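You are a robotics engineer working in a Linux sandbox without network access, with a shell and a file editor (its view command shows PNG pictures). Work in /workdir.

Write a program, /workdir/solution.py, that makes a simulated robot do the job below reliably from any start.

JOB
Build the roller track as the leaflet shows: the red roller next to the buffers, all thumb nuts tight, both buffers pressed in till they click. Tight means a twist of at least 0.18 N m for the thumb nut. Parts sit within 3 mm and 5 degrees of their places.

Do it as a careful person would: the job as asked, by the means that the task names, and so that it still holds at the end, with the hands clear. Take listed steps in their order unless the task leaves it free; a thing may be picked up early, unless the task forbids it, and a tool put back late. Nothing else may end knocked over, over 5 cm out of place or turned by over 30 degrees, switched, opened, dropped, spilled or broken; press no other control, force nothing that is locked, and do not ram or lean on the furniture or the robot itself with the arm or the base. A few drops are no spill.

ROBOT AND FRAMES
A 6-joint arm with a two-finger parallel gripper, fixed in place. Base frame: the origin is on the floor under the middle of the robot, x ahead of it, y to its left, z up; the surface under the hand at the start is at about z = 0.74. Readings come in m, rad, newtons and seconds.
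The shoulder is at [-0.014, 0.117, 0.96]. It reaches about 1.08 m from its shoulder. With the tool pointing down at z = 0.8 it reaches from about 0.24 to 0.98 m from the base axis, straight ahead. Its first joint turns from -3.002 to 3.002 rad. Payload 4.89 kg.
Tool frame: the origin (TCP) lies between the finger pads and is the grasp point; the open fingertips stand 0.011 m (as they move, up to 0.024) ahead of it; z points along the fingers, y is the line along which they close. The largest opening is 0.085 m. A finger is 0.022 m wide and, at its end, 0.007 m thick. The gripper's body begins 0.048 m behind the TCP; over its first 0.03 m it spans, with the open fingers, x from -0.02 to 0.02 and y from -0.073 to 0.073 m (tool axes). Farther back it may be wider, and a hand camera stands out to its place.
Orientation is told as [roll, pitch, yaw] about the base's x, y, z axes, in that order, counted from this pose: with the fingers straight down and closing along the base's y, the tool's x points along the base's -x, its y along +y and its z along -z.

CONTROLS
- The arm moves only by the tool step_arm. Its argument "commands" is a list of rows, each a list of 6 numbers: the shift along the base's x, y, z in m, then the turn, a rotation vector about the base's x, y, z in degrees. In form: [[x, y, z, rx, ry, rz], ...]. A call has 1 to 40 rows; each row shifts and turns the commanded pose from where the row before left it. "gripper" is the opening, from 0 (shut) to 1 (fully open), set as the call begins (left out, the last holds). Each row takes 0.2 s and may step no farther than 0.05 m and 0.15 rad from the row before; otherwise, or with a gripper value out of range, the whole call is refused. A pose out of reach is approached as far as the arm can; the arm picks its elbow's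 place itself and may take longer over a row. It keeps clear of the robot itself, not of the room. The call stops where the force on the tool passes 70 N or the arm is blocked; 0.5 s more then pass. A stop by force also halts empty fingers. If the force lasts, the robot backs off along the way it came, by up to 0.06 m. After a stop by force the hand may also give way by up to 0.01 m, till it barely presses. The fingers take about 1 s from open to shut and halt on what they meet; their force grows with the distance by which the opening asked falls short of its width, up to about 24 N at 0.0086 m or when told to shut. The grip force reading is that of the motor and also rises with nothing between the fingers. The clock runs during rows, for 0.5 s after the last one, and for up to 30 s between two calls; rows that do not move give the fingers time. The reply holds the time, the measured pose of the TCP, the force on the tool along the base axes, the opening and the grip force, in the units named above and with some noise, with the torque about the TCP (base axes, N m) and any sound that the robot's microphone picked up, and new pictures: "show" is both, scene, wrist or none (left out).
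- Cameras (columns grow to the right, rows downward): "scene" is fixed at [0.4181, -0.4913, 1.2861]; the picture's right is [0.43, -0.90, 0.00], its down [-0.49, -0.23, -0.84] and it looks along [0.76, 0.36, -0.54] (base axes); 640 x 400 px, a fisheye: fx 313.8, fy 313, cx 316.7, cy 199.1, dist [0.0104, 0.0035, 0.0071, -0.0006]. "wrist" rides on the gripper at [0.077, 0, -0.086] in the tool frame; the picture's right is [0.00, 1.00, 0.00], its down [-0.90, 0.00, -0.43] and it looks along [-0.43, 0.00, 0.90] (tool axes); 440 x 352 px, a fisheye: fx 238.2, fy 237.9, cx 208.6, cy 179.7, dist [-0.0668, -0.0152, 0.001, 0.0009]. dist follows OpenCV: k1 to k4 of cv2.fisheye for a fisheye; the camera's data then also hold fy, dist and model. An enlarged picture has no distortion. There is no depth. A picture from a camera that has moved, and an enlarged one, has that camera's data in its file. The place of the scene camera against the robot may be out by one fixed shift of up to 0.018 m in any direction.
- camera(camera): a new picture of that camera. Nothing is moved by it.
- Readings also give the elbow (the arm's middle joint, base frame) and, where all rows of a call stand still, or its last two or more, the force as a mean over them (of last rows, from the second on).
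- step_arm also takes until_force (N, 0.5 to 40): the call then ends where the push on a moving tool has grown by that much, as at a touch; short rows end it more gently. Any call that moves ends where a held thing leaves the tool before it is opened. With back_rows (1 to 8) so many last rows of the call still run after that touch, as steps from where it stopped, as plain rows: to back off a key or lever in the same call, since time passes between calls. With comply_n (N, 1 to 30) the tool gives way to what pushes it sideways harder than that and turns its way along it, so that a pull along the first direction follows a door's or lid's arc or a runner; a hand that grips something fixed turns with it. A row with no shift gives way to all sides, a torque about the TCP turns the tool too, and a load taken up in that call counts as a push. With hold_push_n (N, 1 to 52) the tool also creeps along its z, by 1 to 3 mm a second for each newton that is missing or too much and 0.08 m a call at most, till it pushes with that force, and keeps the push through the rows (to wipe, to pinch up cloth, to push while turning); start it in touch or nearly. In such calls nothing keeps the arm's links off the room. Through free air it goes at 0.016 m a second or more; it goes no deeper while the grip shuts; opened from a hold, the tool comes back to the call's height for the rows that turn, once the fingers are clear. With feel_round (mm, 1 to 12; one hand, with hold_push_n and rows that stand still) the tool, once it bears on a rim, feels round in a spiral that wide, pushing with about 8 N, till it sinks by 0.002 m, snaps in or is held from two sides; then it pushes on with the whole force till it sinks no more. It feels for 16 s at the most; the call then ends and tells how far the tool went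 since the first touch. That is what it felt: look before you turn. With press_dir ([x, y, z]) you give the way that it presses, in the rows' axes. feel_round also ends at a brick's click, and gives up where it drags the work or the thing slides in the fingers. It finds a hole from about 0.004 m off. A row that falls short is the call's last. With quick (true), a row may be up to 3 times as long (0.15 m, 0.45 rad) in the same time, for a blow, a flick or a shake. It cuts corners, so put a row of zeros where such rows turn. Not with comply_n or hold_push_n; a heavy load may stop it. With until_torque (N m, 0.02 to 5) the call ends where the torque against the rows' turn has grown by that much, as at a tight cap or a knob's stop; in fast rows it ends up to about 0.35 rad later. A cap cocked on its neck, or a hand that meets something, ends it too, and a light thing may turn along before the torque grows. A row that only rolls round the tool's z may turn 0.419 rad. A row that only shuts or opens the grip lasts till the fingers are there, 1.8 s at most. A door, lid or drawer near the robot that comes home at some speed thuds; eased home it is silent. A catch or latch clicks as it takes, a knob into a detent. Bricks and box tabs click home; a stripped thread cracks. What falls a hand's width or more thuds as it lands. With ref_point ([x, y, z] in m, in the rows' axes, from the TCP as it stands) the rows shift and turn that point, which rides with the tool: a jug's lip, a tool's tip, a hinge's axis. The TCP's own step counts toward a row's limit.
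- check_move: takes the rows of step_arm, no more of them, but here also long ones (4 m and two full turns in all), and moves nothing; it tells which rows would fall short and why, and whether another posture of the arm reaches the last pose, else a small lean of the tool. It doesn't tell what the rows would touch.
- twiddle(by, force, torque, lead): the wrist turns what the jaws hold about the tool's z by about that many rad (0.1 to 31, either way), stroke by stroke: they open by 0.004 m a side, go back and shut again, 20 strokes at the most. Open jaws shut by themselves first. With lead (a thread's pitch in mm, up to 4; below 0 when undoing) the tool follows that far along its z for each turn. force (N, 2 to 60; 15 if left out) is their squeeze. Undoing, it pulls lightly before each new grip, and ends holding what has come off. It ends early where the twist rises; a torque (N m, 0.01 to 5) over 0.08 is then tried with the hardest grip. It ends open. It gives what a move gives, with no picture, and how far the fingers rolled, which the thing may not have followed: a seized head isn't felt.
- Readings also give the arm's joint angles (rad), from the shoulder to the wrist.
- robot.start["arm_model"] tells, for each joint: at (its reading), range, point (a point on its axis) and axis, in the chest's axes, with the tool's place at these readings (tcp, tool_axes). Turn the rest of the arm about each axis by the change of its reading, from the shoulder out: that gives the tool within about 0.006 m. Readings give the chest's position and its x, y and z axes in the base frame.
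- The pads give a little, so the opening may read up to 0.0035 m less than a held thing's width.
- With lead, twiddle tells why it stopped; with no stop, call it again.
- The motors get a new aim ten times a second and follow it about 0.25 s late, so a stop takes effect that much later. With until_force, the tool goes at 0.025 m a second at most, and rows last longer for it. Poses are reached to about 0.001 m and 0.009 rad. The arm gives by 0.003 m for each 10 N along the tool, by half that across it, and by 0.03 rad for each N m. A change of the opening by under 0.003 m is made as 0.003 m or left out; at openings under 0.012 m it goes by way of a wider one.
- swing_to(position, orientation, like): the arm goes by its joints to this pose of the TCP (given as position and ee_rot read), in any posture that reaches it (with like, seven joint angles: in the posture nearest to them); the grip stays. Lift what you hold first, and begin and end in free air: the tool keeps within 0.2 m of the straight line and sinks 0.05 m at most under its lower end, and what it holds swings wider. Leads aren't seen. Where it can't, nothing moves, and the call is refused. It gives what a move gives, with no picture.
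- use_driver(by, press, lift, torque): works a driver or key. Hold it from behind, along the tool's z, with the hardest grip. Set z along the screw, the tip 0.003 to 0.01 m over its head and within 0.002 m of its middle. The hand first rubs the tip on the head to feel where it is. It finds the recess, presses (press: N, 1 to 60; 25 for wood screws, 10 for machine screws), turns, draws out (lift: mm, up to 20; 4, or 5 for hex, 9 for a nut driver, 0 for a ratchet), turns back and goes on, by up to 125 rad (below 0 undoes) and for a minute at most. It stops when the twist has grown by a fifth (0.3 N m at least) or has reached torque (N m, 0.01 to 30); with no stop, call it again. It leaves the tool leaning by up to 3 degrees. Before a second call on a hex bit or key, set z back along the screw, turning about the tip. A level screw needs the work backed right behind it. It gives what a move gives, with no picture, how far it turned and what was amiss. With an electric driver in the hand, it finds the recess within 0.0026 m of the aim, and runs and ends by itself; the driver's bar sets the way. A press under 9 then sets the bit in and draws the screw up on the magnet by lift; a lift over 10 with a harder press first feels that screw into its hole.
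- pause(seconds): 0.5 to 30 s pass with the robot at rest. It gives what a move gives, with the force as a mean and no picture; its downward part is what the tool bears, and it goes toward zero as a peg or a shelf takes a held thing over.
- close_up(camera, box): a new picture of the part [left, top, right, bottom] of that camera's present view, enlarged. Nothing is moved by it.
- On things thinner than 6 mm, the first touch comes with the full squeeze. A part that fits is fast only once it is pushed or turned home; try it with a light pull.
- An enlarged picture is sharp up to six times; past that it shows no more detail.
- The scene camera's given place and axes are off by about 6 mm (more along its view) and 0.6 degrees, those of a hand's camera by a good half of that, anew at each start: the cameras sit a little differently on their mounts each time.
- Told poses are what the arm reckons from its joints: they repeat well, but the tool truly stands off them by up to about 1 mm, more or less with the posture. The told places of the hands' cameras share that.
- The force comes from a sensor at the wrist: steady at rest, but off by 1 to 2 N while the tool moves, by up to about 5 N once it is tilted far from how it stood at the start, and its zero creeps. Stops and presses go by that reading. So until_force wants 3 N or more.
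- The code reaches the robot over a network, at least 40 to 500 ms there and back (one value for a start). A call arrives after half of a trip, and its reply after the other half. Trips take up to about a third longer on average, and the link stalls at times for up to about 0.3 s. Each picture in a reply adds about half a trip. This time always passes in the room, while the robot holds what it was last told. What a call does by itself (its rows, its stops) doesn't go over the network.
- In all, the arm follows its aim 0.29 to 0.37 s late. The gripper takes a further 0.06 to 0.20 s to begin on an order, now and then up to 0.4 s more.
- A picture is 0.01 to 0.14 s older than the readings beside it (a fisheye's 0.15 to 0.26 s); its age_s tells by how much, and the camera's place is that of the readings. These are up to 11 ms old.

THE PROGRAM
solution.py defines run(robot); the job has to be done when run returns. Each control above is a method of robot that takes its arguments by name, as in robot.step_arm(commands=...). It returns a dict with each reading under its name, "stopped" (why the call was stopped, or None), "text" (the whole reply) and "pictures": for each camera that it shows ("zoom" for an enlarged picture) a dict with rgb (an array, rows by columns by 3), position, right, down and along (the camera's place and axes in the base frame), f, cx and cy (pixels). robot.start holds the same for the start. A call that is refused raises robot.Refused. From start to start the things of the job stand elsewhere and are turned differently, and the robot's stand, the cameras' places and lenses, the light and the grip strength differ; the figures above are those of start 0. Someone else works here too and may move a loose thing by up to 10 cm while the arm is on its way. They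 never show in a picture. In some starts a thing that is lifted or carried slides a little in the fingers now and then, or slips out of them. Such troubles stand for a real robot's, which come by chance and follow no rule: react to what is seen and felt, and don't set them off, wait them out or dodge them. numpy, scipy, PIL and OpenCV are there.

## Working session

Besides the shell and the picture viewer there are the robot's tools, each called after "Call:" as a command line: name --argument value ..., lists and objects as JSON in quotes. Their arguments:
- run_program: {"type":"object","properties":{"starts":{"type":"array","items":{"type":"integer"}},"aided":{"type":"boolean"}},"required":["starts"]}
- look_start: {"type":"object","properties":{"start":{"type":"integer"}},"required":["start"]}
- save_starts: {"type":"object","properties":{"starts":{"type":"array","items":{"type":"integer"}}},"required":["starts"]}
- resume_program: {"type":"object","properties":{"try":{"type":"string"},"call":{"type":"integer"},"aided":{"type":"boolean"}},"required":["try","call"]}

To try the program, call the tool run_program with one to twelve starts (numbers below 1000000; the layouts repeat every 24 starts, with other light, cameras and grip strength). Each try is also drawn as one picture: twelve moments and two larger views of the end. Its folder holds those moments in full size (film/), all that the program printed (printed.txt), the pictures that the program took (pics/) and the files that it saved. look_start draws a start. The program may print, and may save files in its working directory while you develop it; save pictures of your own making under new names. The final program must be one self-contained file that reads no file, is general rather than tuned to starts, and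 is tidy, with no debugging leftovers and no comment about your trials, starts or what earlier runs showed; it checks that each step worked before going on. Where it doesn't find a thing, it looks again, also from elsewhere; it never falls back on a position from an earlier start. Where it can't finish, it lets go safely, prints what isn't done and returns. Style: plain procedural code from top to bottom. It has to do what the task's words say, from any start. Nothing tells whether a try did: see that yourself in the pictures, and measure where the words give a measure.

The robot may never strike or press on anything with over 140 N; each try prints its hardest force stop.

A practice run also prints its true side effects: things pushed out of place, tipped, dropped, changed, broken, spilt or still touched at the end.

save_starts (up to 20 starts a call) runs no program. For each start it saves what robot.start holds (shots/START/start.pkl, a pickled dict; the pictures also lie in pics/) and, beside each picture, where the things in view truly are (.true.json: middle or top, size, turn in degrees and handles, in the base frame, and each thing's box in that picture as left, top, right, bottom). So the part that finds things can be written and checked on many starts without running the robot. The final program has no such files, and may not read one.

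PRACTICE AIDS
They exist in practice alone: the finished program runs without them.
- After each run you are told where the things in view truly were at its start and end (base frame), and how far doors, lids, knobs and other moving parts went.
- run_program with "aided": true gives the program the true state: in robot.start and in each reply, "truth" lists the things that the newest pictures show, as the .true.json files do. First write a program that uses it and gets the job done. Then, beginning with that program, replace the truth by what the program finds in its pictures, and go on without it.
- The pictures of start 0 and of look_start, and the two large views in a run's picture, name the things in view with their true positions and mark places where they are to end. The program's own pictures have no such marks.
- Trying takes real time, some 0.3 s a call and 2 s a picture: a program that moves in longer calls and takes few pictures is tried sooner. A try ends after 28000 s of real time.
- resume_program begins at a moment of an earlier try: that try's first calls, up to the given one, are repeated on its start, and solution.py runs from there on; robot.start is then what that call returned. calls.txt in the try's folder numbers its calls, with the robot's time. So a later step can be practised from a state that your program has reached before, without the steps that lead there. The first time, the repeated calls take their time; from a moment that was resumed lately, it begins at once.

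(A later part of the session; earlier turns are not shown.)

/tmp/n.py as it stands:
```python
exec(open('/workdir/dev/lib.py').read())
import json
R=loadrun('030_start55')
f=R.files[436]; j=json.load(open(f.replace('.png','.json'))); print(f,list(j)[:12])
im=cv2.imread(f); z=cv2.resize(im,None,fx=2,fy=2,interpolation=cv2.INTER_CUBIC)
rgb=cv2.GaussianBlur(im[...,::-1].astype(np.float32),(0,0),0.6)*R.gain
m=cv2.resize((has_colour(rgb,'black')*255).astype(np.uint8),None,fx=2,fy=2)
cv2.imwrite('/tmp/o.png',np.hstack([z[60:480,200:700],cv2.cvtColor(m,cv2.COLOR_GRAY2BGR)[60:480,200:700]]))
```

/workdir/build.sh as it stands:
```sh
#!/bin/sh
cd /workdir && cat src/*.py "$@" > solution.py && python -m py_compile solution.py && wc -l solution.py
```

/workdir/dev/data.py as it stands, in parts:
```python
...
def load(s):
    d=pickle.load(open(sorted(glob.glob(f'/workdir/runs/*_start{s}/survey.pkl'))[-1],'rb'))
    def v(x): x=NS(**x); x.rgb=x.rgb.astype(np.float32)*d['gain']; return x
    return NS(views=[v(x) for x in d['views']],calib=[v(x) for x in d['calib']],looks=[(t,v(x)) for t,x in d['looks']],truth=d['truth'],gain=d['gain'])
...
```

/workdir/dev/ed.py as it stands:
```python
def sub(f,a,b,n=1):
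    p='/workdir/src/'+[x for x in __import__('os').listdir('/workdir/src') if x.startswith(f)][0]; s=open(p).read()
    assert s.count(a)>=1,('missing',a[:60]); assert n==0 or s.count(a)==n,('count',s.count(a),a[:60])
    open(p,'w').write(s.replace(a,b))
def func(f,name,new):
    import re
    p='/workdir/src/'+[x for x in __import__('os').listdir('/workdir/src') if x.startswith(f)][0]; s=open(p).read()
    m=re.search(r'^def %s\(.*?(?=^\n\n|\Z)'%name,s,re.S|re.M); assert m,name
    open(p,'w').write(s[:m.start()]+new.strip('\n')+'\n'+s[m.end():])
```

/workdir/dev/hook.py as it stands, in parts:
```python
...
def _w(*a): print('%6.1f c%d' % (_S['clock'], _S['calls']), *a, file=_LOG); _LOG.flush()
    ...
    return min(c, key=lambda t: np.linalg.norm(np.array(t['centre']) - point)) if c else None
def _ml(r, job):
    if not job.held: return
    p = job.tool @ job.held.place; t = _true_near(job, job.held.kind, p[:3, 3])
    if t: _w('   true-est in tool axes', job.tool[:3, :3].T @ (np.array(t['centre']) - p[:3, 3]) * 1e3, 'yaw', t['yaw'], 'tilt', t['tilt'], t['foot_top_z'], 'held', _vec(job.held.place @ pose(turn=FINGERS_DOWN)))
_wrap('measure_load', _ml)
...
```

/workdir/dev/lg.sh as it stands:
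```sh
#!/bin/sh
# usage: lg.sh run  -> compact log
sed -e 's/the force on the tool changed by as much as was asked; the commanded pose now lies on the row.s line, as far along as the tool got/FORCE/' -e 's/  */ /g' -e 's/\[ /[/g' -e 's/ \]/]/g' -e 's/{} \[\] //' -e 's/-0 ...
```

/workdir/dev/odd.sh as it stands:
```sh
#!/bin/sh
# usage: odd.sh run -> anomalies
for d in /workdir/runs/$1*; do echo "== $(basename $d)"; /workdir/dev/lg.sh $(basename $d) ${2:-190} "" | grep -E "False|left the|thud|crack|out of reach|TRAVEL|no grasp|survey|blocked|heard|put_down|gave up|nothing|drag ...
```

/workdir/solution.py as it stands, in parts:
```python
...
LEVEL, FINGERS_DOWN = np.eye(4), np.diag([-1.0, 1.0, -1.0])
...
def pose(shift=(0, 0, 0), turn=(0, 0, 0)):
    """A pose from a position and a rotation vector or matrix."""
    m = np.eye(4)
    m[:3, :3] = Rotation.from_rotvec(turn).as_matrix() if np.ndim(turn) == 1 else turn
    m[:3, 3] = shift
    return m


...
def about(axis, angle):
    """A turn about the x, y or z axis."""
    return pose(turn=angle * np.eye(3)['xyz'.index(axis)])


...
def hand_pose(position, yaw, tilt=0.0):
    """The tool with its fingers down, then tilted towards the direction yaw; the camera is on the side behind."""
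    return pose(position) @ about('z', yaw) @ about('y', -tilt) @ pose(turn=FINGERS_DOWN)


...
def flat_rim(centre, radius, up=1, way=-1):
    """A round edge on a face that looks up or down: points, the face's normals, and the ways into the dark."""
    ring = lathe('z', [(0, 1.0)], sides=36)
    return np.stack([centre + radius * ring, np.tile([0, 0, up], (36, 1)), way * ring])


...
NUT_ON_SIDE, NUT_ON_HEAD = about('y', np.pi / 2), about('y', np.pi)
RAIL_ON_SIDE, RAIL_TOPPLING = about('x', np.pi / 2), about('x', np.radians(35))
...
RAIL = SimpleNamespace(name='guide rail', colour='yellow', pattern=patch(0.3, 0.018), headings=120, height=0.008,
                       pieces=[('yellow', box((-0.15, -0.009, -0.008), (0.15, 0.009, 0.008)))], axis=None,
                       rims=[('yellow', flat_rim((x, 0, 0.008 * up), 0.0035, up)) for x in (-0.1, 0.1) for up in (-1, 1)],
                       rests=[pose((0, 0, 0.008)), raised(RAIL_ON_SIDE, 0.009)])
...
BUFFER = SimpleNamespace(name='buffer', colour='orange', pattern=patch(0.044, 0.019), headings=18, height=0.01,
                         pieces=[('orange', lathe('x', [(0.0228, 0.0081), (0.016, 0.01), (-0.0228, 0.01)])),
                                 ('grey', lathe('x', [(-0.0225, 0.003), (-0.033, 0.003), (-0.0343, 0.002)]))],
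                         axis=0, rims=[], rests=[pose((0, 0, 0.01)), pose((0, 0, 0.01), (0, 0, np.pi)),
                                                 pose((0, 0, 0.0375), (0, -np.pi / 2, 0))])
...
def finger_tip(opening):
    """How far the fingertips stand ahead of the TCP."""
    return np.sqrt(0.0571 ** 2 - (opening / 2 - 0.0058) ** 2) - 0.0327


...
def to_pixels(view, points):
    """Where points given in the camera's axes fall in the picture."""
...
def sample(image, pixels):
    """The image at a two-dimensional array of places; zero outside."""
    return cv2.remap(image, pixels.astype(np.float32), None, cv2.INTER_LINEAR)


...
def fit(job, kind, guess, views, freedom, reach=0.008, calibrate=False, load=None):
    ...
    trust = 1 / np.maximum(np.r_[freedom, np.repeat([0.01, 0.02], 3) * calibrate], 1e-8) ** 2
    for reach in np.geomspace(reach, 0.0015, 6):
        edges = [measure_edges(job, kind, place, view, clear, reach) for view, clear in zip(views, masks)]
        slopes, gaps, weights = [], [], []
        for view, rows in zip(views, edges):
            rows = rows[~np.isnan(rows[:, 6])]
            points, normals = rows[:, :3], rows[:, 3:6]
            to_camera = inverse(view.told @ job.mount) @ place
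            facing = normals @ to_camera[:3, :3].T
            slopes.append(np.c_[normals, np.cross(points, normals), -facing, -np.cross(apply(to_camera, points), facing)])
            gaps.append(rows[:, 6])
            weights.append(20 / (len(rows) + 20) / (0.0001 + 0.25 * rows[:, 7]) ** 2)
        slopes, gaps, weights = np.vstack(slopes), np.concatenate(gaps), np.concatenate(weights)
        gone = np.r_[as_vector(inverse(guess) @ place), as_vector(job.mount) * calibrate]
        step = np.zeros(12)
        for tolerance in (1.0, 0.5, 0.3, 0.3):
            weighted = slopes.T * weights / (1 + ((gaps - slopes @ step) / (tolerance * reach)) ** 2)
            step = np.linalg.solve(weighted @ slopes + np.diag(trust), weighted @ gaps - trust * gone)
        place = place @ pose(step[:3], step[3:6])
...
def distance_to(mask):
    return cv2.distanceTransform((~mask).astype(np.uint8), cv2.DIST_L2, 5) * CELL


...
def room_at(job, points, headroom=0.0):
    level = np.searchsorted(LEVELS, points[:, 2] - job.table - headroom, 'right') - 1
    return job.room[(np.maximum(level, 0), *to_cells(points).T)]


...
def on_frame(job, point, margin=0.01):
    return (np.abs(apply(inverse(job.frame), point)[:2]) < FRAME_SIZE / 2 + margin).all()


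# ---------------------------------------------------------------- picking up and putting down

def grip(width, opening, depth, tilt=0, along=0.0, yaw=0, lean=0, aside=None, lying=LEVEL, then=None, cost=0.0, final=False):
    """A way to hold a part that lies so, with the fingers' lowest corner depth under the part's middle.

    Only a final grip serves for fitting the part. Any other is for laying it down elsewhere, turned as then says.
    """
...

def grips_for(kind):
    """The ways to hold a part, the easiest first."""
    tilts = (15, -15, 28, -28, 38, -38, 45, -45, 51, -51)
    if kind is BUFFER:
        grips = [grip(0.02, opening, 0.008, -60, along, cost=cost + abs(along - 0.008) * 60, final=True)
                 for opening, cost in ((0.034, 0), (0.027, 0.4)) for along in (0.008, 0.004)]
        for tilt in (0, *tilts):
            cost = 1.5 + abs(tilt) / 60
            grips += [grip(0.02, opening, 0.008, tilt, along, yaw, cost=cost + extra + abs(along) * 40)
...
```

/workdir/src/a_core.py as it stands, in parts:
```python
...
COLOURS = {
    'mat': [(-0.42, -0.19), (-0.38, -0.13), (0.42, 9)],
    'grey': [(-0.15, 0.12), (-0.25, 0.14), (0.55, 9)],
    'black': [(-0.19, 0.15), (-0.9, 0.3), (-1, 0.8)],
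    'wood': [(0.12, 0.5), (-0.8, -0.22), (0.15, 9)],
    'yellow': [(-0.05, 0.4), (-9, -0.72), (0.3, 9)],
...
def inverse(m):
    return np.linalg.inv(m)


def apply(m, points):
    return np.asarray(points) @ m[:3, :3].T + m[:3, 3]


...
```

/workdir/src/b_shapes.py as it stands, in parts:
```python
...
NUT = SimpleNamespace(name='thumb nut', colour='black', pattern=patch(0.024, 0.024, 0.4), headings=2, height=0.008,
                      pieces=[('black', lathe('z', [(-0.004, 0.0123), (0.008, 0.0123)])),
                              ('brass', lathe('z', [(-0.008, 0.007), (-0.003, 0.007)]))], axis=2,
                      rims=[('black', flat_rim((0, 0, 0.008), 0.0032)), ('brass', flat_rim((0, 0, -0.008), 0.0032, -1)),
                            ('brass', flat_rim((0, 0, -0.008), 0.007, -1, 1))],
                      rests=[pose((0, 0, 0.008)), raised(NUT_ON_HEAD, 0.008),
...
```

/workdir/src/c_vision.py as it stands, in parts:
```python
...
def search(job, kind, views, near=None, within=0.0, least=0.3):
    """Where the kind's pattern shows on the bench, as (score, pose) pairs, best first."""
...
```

View /tmp/o.png

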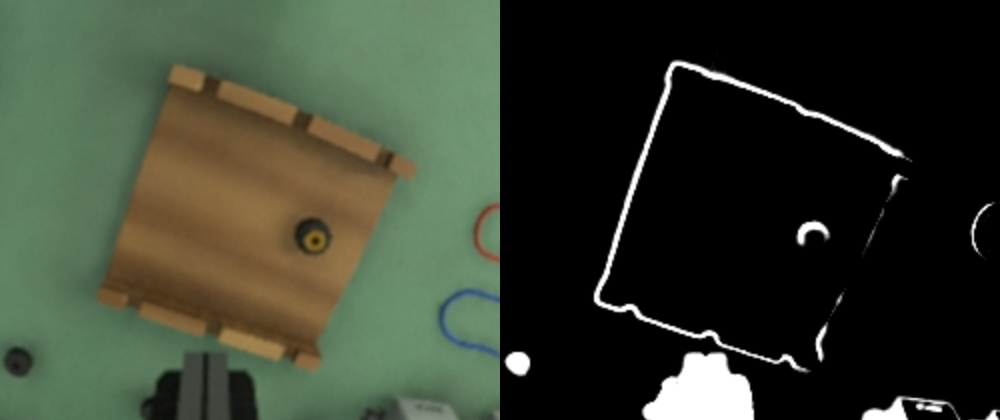

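```bash
cd /workdir && cat >> /tmp/n.py <<'EOF'
L=np.log(rgb+0.02); y,x=148,256
for name,v in (('r/g',L[...,0]-L[...,1]),('b/g',L[...,2]-L[...,1]),('max',rgb.max(-1))):
    print(name,v[y,x-14:x+15:2]); print(name,v[y-14:y+15:2,x])
y,x=210,109
for name,v in (('r/g',L[...,0]-L[...,1]),('b/g',L[...,2]-L[...,1]),('max',rgb.max(-1))):
    print(name,v[y,x-12:x+13:2])
EOF
python /tmp/n.py; cat dev/drops.py | head -40; cat /tmp/a.py | head -30
```

```text
/workdir/runs/030_start55/pics/484_wrist.png ['position', 'right', 'down', 'along', 'f', 'cx', 'cy', 'fy', 'dist', 'model', 'age_s']
r/g [0.24 0.24 0.22 0.15 0.05 0.16 0.2  0.23 0.24 0.2  0.16 0.15 0.21 0.24 0.25]
r/g [0.27 0.26 0.25 0.16 0.02 0.13 0.2  0.23 0.29 0.22 0.19 0.21 0.22 0.25 0.25]
b/g [-0.44 -0.42 -0.38 -0.33 -0.23 -0.61 -0.82 -1.01 -1.11 -0.81 -0.58 -0.37 -0.36 -0.42 -0.44]
b/g [-0.42 -0.39 -0.36 -0.28 -0.12 -0.45 -0.78 -1.01 -1.83 -1.11 -0.74 -0.54 -0.39 -0.42 -0.44]
max [0.75 0.72 0.59 0.28 0.25 0.52 0.82 0.77 0.72 0.86 0.65 0.46 0.76 0.92 0.94]
max [0.81 0.8  0.62 0.3  0.3  0.46 0.77 0.77 0.53 0.72 0.76 0.57 0.79 0.91 0.93]
r/g [-0.29 -0.27 -0.24 -0.12 -0.03 -0.04 -0.04 -0.04 -0.08 -0.22 -0.26 -0.28 -0.3 ]
b/g [-0.24 -0.21 -0.19 -0.13 -0.04 -0.06 -0.05 -0.07 -0.1  -0.2  -0.23 -0.23 -0.24]
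max [0.77 0.73 0.58 0.34 0.29 0.28 0.3  0.32 0.29 0.36 0.6  0.7  0.74]
exec(open('/workdir/dev/lib.py').read())
def loaddrops(pat):
    out=[]
    for f in sorted(glob.glob('/workdir/runs/%s/drops.pkl'%pat)):
        for k,d in enumerate(pickle.load(open(f,'rb'))):
            d=NS(**d); d.views=[NS(**v,rgb=cv2.GaussianBlur(v['raw'].astype(np.float32),(0,0),0.6)*d.gain) for v in d.views]
            d.tag=f.split('/')[-2].replace('_start','s')+'#%d'%k
            steps=list_steps()
            for s,x in zip(steps,d.done): s.done=x
            d.job=NS(mount=d.mount,table=0.74,shoulder=np.array([0.06,0,0.96]),gain=d.gain,bench=np.ones(MAP_SHAPE,bool),frame=d.frame,steps=steps,leaflet=None)
            out.append(d)
    return out
exec(open('/workdir/dev/drops.py').read())
import time
ims=[]
for d in loaddrops('02[456]*'):
    if len(sys.argv)>1 and sys.argv[1] not in d.kind: continue
    kind=KINDS[d.kind]; c=np.array(d.truth['centre'])
    sp=search(d.job,kind,d.views[:1],np.r_[c[:2],0.74+kind.height],0.14,0.2)
    near=[(s,p) for s,p in sp if np.linalg.norm(p[:2,3]-c[:2])<0.035+0.06*(kind is RAIL)]
    if not near: print(d.tag,d.kind,d.truth['tilt'],c[2],'no spot',[round(s,2) for s,p in sp]); continue
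    t=time.time(); P=identify(d.job,kind,near[0][1],d.views[1::2])
    if P is None: print(d.tag,d.kind,d.truth['tilt'],c[2],'NONE'); continue
    ax=P.place[:3,2 if kind.axis is None else kind.axis]
    print(d.tag,d.kind,'tilt',d.truth['tilt'],'z',c[2],'| score %.2f'%near[0][0],'others',[round(float(s),2) for s,p in sp if s!=near[0][0]][:3],'share %.2f'%P.share,P.leaning,'err',(P.place[:3,3]-c)*1e3,'axis %.0f'%np.degrees(np.arccos(ax[2])),'%.1fs'%(time.time()-t))
    F=NS(job=d.job,kind=kind,place=P.place,views=d.views[1::2],load=None)
    for im in drawfit(F,size=260): cv2.putText(im,'%s %.2f'%(d.tag,P.share),(3,12),0,0.45,(255,255,255),1); ims.append(im)
sheet(ims,cols=6)
```

```bash
cd /workdir && cat dev/data.py | head -40; ls runs/030_start55/views*.pkl runs/027_start4*/views1.pkl | head -3; cat > /tmp/n2.py <<'EOF'
exec(open('/workdir/dev/lib.py').read())
import zlib,re
hc=has_colour
def test(d,name,n,truths):
    st=pickle.loads(zlib.decompress(open(d+'/state%d.pkl'%n,'rb').read()))
    job=NS(**st); job.shoulder=np.array([.06,0,.96])
    views=[NS(**{**v,'rgb':v['rgb'].astype(np.float32)}) for v in pickle.load(open(d+'/'+name,'rb'))]
    out=[]
    for mode in (0,1,2):
        COLOURS['black']=[(-0.19, 0.15), (-0.9, 0.3), (-1, 0.8)] if mode!=2 else [(-0.19, 0.3), (-9, 0.3), (-1, 0.6)]
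        COLOURS['shade']=[(-0.19, 0.3), (-9, 0.3), (-1, 0.6)]
        globals()['has_colour']=(lambda rgb,c: np.maximum(hc(rgb,c),hc(rgb,'shade')) if c=='black' else hc(rgb,c)) if mode==1 else hc
        f=[(s,p) for s,p in search(job,NUT,views,least=0.2) if job.leaflet is None or not (np.abs(apply(inverse(job.leaflet), p[:3, 3])[:2]) < (0.21, 0.097)).all()]
        print(d[-10:],mode,' '.join('%.2f@%.2f,%.2f'%(s,*p[:2,3]) for s,p in f[:7]))
d='/workdir/runs/030_start55'
test(d,sorted(glob.glob(d+'/views*.pkl'))[-1].split('/')[-1],11,None)
for d in sorted(glob.glob('/workdir/runs/027_start4[4-9]')): test(d,'views1.pkl',1,None)
EOF
python /tmp/n2.py
```

```text
import pickle,glob,numpy as np,cv2
from types import SimpleNamespace as NS
def load(s):
    d=pickle.load(open(sorted(glob.glob(f'/workdir/runs/*_start{s}/survey.pkl'))[-1],'rb'))
    def v(x): x=NS(**x); x.rgb=x.rgb.astype(np.float32)*d['gain']; return x
    return NS(views=[v(x) for x in d['views']],calib=[v(x) for x in d['calib']],looks=[(t,v(x)) for t,x in d['looks']],truth=d['truth'],gain=d['gain'])
def bgr(rgb): return np.ascontiguousarray(np.clip(rgb[...,::-1]*130,0,255).astype(np.uint8))
def montage(ims,cols,size,out='m.png',labels=None):
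    o=[]
    for k,im in enumerate(ims):
        if im.dtype!=np.uint8: im=bgr(im)
        if im.ndim==2: im=cv2.cvtColor(im,cv2.COLOR_GRAY2BGR)
        s=size/max(im.shape[:2]); im=cv2.resize(im,None,fx=s,fy=s,interpolation=cv2.INTER_CUBIC if s>1 else cv2.INTER_AREA)
        if labels: cv2.putText(im,str(labels[k]),(3,14),0,0.45,(0,255,255),1)
        o.append(im)
    H=max(i.shape[0] for i in o); W=max(i.shape[1] for i in o); M=np.zeros(((len(o)+cols-1)//cols*H,cols*W,3),np.uint8)
    for k,i in enumerate(o): M[k//cols*H:k//cols*H+i.shape[0],k%cols*W:k%cols*W+i.shape[1]]=i
    cv2.imwrite(out,M)
runs/027_start44/views1.pkl
runs/027_start45/views1.pkl
runs/027_start46/views1.pkl
30_start55 0 0.48@0.80,0.46 0.43@0.80,0.34 0.33@0.81,0.59 0.27@0.80,0.55 0.27@0.80,0.42 0.27@0.80,0.86 0.22@0.89,-0.47
30_start55 1 0.72@0.65,0.22 0.47@0.80,0.46 0.43@0.80,0.34 0.33@0.81,0.59 0.27@0.80,0.55 0.27@0.80,0.42 0.27@0.80,0.86
30_start55 2 0.72@0.65,0.22 0.61@0.80,0.46 0.49@0.80,0.33 0.33@0.53,-0.67 0.28@0.81,0.59 0.21@0.53,-0.60
27_start44 0 0.73@0.81,0.02 0.72@0.77,0.11 0.71@0.85,0.17 0.66@0.93,0.23 0.54@0.85,0.46 0.52@0.85,0.34 0.47@0.85,0.99
27_start44 1 0.73@0.81,0.02 0.72@0.77,0.11 0.71@0.85,0.17 0.66@0.93,0.23 0.54@0.85,0.46 0.52@0.85,0.34 0.47@0.85,0.99
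27_start44 2 0.71@0.77,0.11 0.68@0.81,0.02 0.65@0.85,0.17 0.64@0.93,0.23 0.40@0.86,0.87 0.39@0.85,0.33 0.32@0.53,0.20
27_start45 0 0.73@0.80,0.25 0.72@0.69,0.07 0.71@0.86,0.25 0.68@0.82,0.11 0.54@0.80,0.46 0.46@0.80,0.33 0.31@0.80,0.99
27_start45 1 0.73@0.80,0.25 0.72@0.69,0.07 0.71@0.86,0.25 0.68@0.82,0.11 0.54@0.80,0.46 0.46@0.80,0.33 0.39@0.60,0.25
27_start45 2 0.72@0.80,0.25 0.69@0.69,0.06 0.68@0.86,0.25 0.66@0.82,0.11 0.39@0.60,0.25 0.36@0.60,0.18 0.35@0.69,-0.63
27_start46 0 0.70@0.88,0.25 0.68@0.77,-0.01 0.67@0.83,0.12 0.62@0.94,0.13 0.51@0.80,0.46 0.40@0.80,0.33 0.31@0.81,0.59
27_start46 1 0.70@0.88,0.25 0.68@0.77,-0.01 0.67@0.83,0.12 0.62@0.94,0.13 0.51@0.80,0.46 0.40@0.80,0.33 0.32@0.50,0.09
27_start46 2 0.69@0.88,0.25 0.67@0.77,-0.01 0.66@0.83,0.12 0.62@0.94,0.13 0.51@0.80,0.33 0.47@0.81,0.99 0.46@0.80,0.46
27_start47 0 0.80@0.79,0.25 0.79@0.81,0.20 0.74@0.91,0.25 0.70@0.82,0.06 0.54@0.80,0.33 0.49@0.80,0.46 0.36@0.81,0.99
27_start47 1 0.80@0.79,0.25 0.79@0.81,0.20 0.74@0.91,0.25 0.70@0.82,0.06 0.54@0.80,0.33 0.49@0.80,0.46 0.42@0.60,0.21
27_start47 2 0.74@0.81,0.20 0.73@0.79,0.25 0.69@0.82,0.06 0.68@0.91,0.25 0.42@0.60,0.21 0.34@0.68,-0.55 0.33@0.68,-0.50
27_start48 0 0.70@0.78,0.23 0.70@0.72,0.28 0.69@0.68,0.07 0.65@0.92,0.24 0.44@0.59,0.14 0.43@0.74,0.51 0.41@0.76,0.64
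27_start48 1 0.70@0.78,0.23 0.70@0.72,0.28 0.69@0.68,0.07 0.65@0.92,0.24 0.47@0.49,0.27 0.45@0.59,0.14 0.43@0.74,0.51
27_start48 2 0.69@0.78,0.23 0.69@0.68,0.07 0.67@0.72,0.28 0.65@0.92,0.24 0.47@0.49,0.27 0.38@0.75,0.39 0.37@0.59,0.14
27_start49 0 0.71@0.86,0.28 0.69@0.87,0.23 0.66@0.86,0.17 0.59@0.84,0.38 0.45@0.80,0.51 0.40@0.80,0.38 0.32@0.72,0.32
27_start49 1 0.71@0.86,0.28 0.69@0.87,0.23 0.66@0.86,0.17 0.59@0.84,0.38 0.44@0.80,0.51 0.40@0.80,0.38 0.34@0.72,0.32
27_start49 2 0.69@0.86,0.28 0.68@0.87,0.23 0.65@0.86,0.17 0.62@0.84,0.38 0.44@0.80,0.38 0.33@0.72,-0.50 0.23@0.61,-0.62
```

```bash
cd /workdir && sed -i "s/'black': \[(-0.19, 0.15), (-0.9, 0.3), (-1, 0.8)\]/'black': [(-0.19, 0.3), (-9, 0.3), (-1, 0.63)]/" src/a_core.py && cat > /tmp/n3.py <<'EOF'
exec(open('/workdir/dev/lib.py').read())
import zlib,re
for d in sorted(glob.glob('/workdir/runs/0[23]*')):
    if not (os.path.exists(d+'/views1.pkl') and os.path.exists(d+'/state1.pkl')): continue
    st=pickle.loads(zlib.decompress(open(d+'/state1.pkl','rb').read()))
    job=NS(**st); job.shoulder=np.array([.06,0,.96])
    views=[NS(**{**v,'rgb':v['rgb'].astype(np.float32)}) for v in pickle.load(open(d+'/views1.pkl','rb'))]
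    res=[]
    for col in ([(-0.19, 0.15), (-0.9, 0.3), (-1, 0.8)],[(-0.19, 0.3), (-9, 0.3), (-1, 0.63)]):
        COLOURS['black']=col
        res.append([s for s,p in search(job,NUT,views,least=0.2) if job.leaflet is None or not (np.abs(apply(inverse(job.leaflet), p[:3, 3])[:2]) < (0.21, 0.097)).all()]+[0]*5)
    print(d[-11:],np.array(res[0][3:5]),np.array(res[1][3:5]),end=' | ')
EOF
python /tmp/n3.py
```

```text
/022_start0 [0.6  0.48] [0.61 0.46] | 022_start11 [0.62 0.5 ] [0.62 0.5 ] | /022_start2 [0.66 0.47] [0.66 0.47] | /022_start3 [0.64 0.5 ] [0.63 0.42] | 023_start36 [0.68 0.46] [0.64 0.46] | 023_start37 [0.66 0.48] [0.66 0.61] | 023_start38 [0.62 0.45] [0.62 0.52] | 023_start39 [0.65 0.48] [0.65 0.38] | 023_start40 [0.7  0.43] [0.65 0.49] | 023_start41 [0.61 0.53] [0.61 0.36] | 023_start42 [0.71 0.5 ] [0.7 0.4] | 023_start43 [0.64 0.51] [0.66 0.4 ] | 027_start44 [0.66 0.54] [0.65 0.48] | 027_start45 [0.68 0.54] [0.67 0.4 ] | 027_start46 [0.62 0.51] [0.62 0.53] | 027_start47 [0.7  0.54] [0.7  0.44] | 027_start48 [0.65 0.44] [0.65 0.47] | 027_start49 [0.59 0.45] [0.61 0.48] | 027_start50 [0.64 0.55] [0.64 0.5 ] | 027_start51 [0.6  0.42] [0.6  0.35] | 027_start52 [0.55 0.52] [0.54 0.53] | 027_start53 [0.63 0.47] [0.61 0.5 ] | 027_start54 [0.58 0.46] [0.58 0.45] | 027_start59 [0.63 0.47] [0.63 0.53] | 030_start44 [0.67 0.51] [0.65 0.41] | 030_start45 [0.68 0.58] [0.66 0.36] | 030_start47 [0.7  0.57] [0.69 0.43] | 030_start54 [0.55 0.48] [0.56 0.39] | 030_start55 [0.63 0.51] [0.63 0.52] | 030_start56 [0.63 0.56] [0.59 0.48] | 030_start57 [0.62 0.43] [0.63 0.46] | 030_start58 [0.55 0.52] [0.56 0.51] | 
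```

```bash
cd /workdir && awk 'length>120 {print FILENAME":"FNR": "length": "$0}' src/*.py; python -m pyflakes --version 2>/dev/null; ./build.sh; python - <<'EOF'
import ast,re
s=open('/workdir/solution.py').read(); t=ast.parse(s)
names=[n.name for n in t.body if isinstance(n,ast.FunctionDef)]+[x.id for n in t.body if isinstance(n,ast.Assign) for tg in n.targets for x in ast.walk(tg) if isinstance(x,ast.Name)]
print('unused',[n for n in names if len(re.findall(r'\b%s\b'%n,s))<2])
EOF
```

```text
src/a_core.py:86: 125:     """The arm at a tool pose: its pan and wrist angles, the places of its three wrist joints, and how much reach is left."""
src/b_shapes.py:56: 122:                        rims=[('yellow', flat_rim((x, 0, 0.008 * up), 0.0035, up)) for x in (-0.1, 0.1) for up in (-1, 1)],
src/c_vision.py:4: 121:     """A picture with its camera's data. The first picture sets the camera's place on the hand and the colour balance."""
src/c_vision.py:190: 123:         line = sample(view.rgb, to_pixels(view, apply(to_camera, points[:, None] + offsets[..., None] * normals[:, None])))
src/c_vision.py:237: 122:             slopes.append(np.c_[normals, np.cross(points, normals), -facing, -np.cross(apply(to_camera, points), facing)])
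src/c_vision.py:272: 127:     """Fits a part to two views of a spot of its colour, resting on the bench or leaning on something. None if it isn't one."""
src/e_job.py:3: 125: def grip(width, opening, depth, tilt=0, along=0.0, yaw=0, lean=0, aside=None, lying=LEVEL, then=None, cost=0.0, final=False):
src/e_job.py:10: 121:     bite = (depth - (0.011 - abs(aside)) * abs(np.sin(tilt)) - (opening / 2 + 0.0065) * abs(np.sin(lean))) / np.cos(tilt)
src/e_job.py:25: 123:                       for yaw in (0, 180) for opening, extra in ((0.034, 0), (0.027, 0.4)) for along in (0, -0.012, 0.012)]
src/e_job.py:39: 122:             grips += [grip(0.016, opening - 0.009, 0.008, tilt, 0, yaw, lying=NUT_ON_SIDE, cost=cost + 2 + abs(tilt) / 60)
src/e_job.py:87: 121:     """Lowers the tool to a pose in stages, each making up for the lag of the last. Returns False if it touches first."""
src/e_job.py:157: 124:     costs += 40 * np.maximum(0.08 - np.minimum(room_at(job, spots, height), distance_to(~job.bench)[::12, ::12].ravel()), 0)
src/e_job.py:228: 121:     """Lowers the held part till it bears, between lowest and highest over its seat; with feel, it feels round for it."""
src/e_job.py:289: 122:     """Presses on the middle of a fitted part with the shut fingertips. Returns whether it stands at its proper height."""
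1241 solution.py
unused []
```

```bash
cd /workdir && cp solution.py /tmp/before.py && cat > /tmp/e.py <<'EOF'
exec(open('/workdir/dev/ed.py').read())
sub('a','"""The arm at a tool pose: its pan and wrist angles, the places of its three wrist joints, and how much reach is left."""',
 '"""The arm at a tool pose: its pan and wrist angles, the places of its wrist joints, and the reach to spare."""')
sub('b',"""                       rims=[('yellow', flat_rim((x, 0, 0.008 * up), 0.0035, up)) for x in (-0.1, 0.1) for up in (-1, 1)],
""","""                       rims=[('yellow', flat_rim((x, 0, 0.008 * up), 0.0035, up))
                             for x in (-0.1, 0.1) for up in (-1, 1)],
""")
sub('c','''"""A picture with its camera's data. The first picture sets the camera's place on the hand and the colour balance."""''',
 '''"""A picture with its camera's data. The first one sets the camera's place on the hand and the colour balance."""''')
sub('c',"""        line = sample(view.rgb, to_pixels(view, apply(to_camera, points[:, None] + offsets[..., None] * normals[:, None])))
""","""        probes = points[:, None] + offsets[..., None] * normals[:, None]
        line = sample(view.rgb, to_pixels(view, apply(to_camera, probes)))
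""")
sub('c',"""            facing = normals @ to_camera[:3, :3].T
            slopes.append(np.c_[normals, np.cross(points, normals), -facing, -np.cross(apply(to_camera, points), facing)])
""","""            seen, facing = apply(to_camera, points), normals @ to_camera[:3, :3].T
            slopes.append(np.c_[normals, np.cross(points, normals), -facing, -np.cross(seen, facing)])
""")
sub('c','''"""Fits a part to two views of a spot of its colour, resting on the bench or leaning on something. None if it isn't one."""''',
 '''"""Fits a part, lying on the bench or leaning on something, to two views of a spot. None if it isn't one."""''')
func('e','grip','''
def grip(width, opening, depth, tilt=0, along=0.0, yaw=0, lean=0, aside=None, lying=LEVEL, then=None, cost=0.0,
         final=False):
    """A way to hold a part that lies so, with the fingers' lowest corner depth under the part's middle.

    Only a final grip serves for fitting the part. Any other is for laying it down elsewhere, turned as then says.
    """
    tilt, yaw, lean = np.radians([tilt, yaw, lean])
    aside = 0.005 * np.clip(tilt / 0.78, -1, 1) if aside is None else aside
    corner = (0.011 - abs(aside)) * abs(np.sin(tilt)) + (opening / 2 + 0.0065) * abs(np.sin(lean))
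    bite = (depth - corner) / np.cos(tilt)
    hand = hand_pose((along, 0, 0), yaw, tilt) @ about('x', lean) @ pose((-aside, 0, bite - finger_tip(width)))
    return SimpleNamespace(tool=inverse(lying) @ hand, width=width, opening=opening, cost=cost, final=final,
                           lying=lying, then=lying if then is None else then)
''')
func('e','grips_for','''
def roller_grips():
    """From above and near the middle to fit it; tilted or farther along to fetch it."""
    return [grip(0.03, opening, depth, tilt, along, cost=extra + 3000 * along ** 2 + 2.5 * bool(tilt),
                 final=not tilt and abs(along) < 0.02)
            for opening, depth, extra in ((0.045, 0.011, 0), (0.038, 0.011, 0.5), (0.038, 0.006, 0.9))
            for along in (0, -0.012, 0.012, -0.028, 0.028) for tilt in TILTS[:7]]


def rail_grips():
    """From above to fit it. One that lies on its side is put down aslant, so that it topples onto its base."""
    slants = [(0, lean) for lean in (0, 5, -5, 12, -12)] + [(tilt, 0) for tilt in TILTS[1:7]]
    grips = [grip(0.018, opening, 0.0055, tilt, along, 0, lean, final=not tilt and abs(lean) < 8,
                  cost=extra + 2000 * along ** 2 + abs(lean) / 5 + 2.5 * bool(tilt) + abs(tilt) / 60)
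             for along in (0, -0.012, 0.012, -0.024, 0.024) for opening, extra in ((0.032, 0), (0.025, 0.4))
             for tilt, lean in slants]
    grips += [grip(0.016, 0.022, -0.003, yaw=yaw, lying=RAIL_ON_SIDE, then=RAIL_TOPPLING) for yaw in (0, 180)]
    grips += [grip(0.016, 0.026, 0.006, tilt, 0, yaw, lying=RAIL_ON_SIDE, cost=2.5 + abs(tilt) / 60)
              for yaw in (0, 180) for tilt in TILTS[1:7]]
    return grips


def nut_grips():
    """From above to fit it. One that lies on its head or side is righted by a quarter turn at a time."""
    grips = []
    for opening, cost in ((0.04, 0), (0.033, 0.4)):
        grips += [grip(0.0255, opening, 0.0045, cost=cost, final=True),
                  grip(0.0255, opening, 0.006, -60, aside=-0.007, lying=NUT_ON_HEAD, then=NUT_ON_SIDE, cost=cost),
                  grip(0.0255, opening, 0.0105, -60, aside=-0.001, lying=NUT_ON_SIDE, then=LEVEL, cost=cost)]
        grips += [grip(0.0255, opening, depth, tilt, 0, yaw, lying=lying, cost=cost + 1.5 + abs(tilt) / 60)
                  for depth, yaw, lying in ((0.0055, 0, LEVEL), (0.0055, 0, NUT_ON_HEAD), (0.008, 0, NUT_ON_SIDE),
                                            (0.008, 180, NUT_ON_SIDE)) for tilt in TILTS]
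        grips += [grip(0.016, opening - 0.009, 0.008, tilt, 0, yaw, lying=NUT_ON_SIDE, cost=cost + 2 + abs(tilt) / 60)
                  for yaw in (90, -90) for tilt in TILTS]
    return grips


def buffer_grips():
    """Tilted over its head, so that it can be stood on its pin; across, askew or end to end to fetch it."""
    openings = ((0.034, 0), (0.027, 0.4))
    grips = [grip(0.02, opening, 0.008, -60, along, cost=extra + abs(along - 0.008) * 60, final=True)
             for opening, extra in openings for along in (0.008, 0.004)]
    for tilt in TILTS:
        cost = 1.5 + abs(tilt) / 60
        grips += [grip(0.02, opening, 0.008, tilt, along, yaw, cost=cost + extra + abs(along) * 40)
                  for yaw in (0, 180) for opening, extra in openings for along in (0, -0.012, 0.012)]
        grips += [grip(0.02, 0.052, 0.008, tilt, 0, yaw, cost=cost + 0.8) for yaw in (25, -25, 155, -155)]
        grips += [grip(0.054, 0.072, 0.008, tilt, -0.006, yaw + skew, cost=cost + 1.2 + abs(skew) / 4)
                  for yaw in (90, -90) for skew in (0, 3, -3, 6, -6, 10, -10)]
    return grips


def grips_for(kind):
    """The ways to hold a part, the easiest first."""
    make = {RAIL.name: rail_grips, NUT.name: nut_grips, BUFFER.name: buffer_grips}.get(kind.name, roller_grips)
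    return sorted(make(), key=lambda hold: hold.cost)
''')
sub('e','''# ---------------------------------------------------------------- picking up and putting down

''','''# ---------------------------------------------------------------- picking up and putting down

TILTS = (0, 15, -15, 28, -28, 38, -38, 45, -45, 51, -51)


''')
sub('e','"""Lowers the tool to a pose in stages, each making up for the lag of the last. Returns False if it touches first."""',
 '"""Lowers the tool to a pose in stages, each making up for the lag of the last. False if it touches first."""')
sub('e','''    costs += 40 * np.maximum(0.08 - np.minimum(room_at(job, spots, height), distance_to(~job.bench)[::12, ::12].ravel()), 0)
    costs += 5 * np.array([on_frame(job, spot) for spot in spots]) + 5 * ~job.bench[::12, ::12].ravel()
''','''    to_edge = distance_to(~job.bench)[::12, ::12].ravel()
    costs += 40 * np.maximum(0.08 - np.minimum(room_at(job, spots, height), to_edge), 0)
    costs += 5 * np.array([on_frame(job, spot) for spot in spots]) + 5 * (to_edge == 0)
''')
sub('e','"""Lowers the held part till it bears, between lowest and highest over its seat; with feel, it feels round for it."""',
 '"""Lowers the held part till it bears between lowest and highest over its seat, feeling round for it if asked."""')
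sub('e','"""Presses on the middle of a fitted part with the shut fingertips. Returns whether it stands at its proper height."""',
 '"""Presses on the middle of a fitted part with the shut fingertips. Returns whether it is at its proper height."""')
EOF
python /tmp/e.py && ./build.sh && awk 'length>120 {print FILENAME":"FNR": "length}' src/*.py; python - <<'EOF'
import numpy as np
A={};B={}
exec(open('/tmp/before.py').read(),A); exec(open('/workdir/solution.py').read(),B)
for k in ('STEEL_ROLLER','RAIL','NUT','BUFFER'):
    a=A['grips_for'](A[k]); b=B['grips_for'](B[k])
    print(k,len(a),len(b),all(np.allclose(x.tool,y.tool) and x.cost==y.cost and x.final==y.final and np.allclose(x.then,y.then) for x,y in zip(a,b)))
EOF
python - <<'EOF'
s=open('/workdir/dev/hook.py').read()
s=s.replace("def _ml(r, job):\n    if not job.held: return\n","def _ml(r, job):\n    if not job.held: return\n    if r > 0.0012: _w('   SLID', job.held.kind.name, round(r * 1e3, 1))\n")
open('/workdir/dev/hook.py','w').write(s)
EOF
sed -i 's/|drag|slid"/|drag|slid|SLID thumb|SANK|sank"/' dev/odd.sh; ./build.sh dev/hook.py
```

```text
1265 solution.py
STEEL_ROLLER 105 105 True
RAIL 124 124 True
NUT 138 138 True
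BUFFER 334 334 True
1350 solution.py
```

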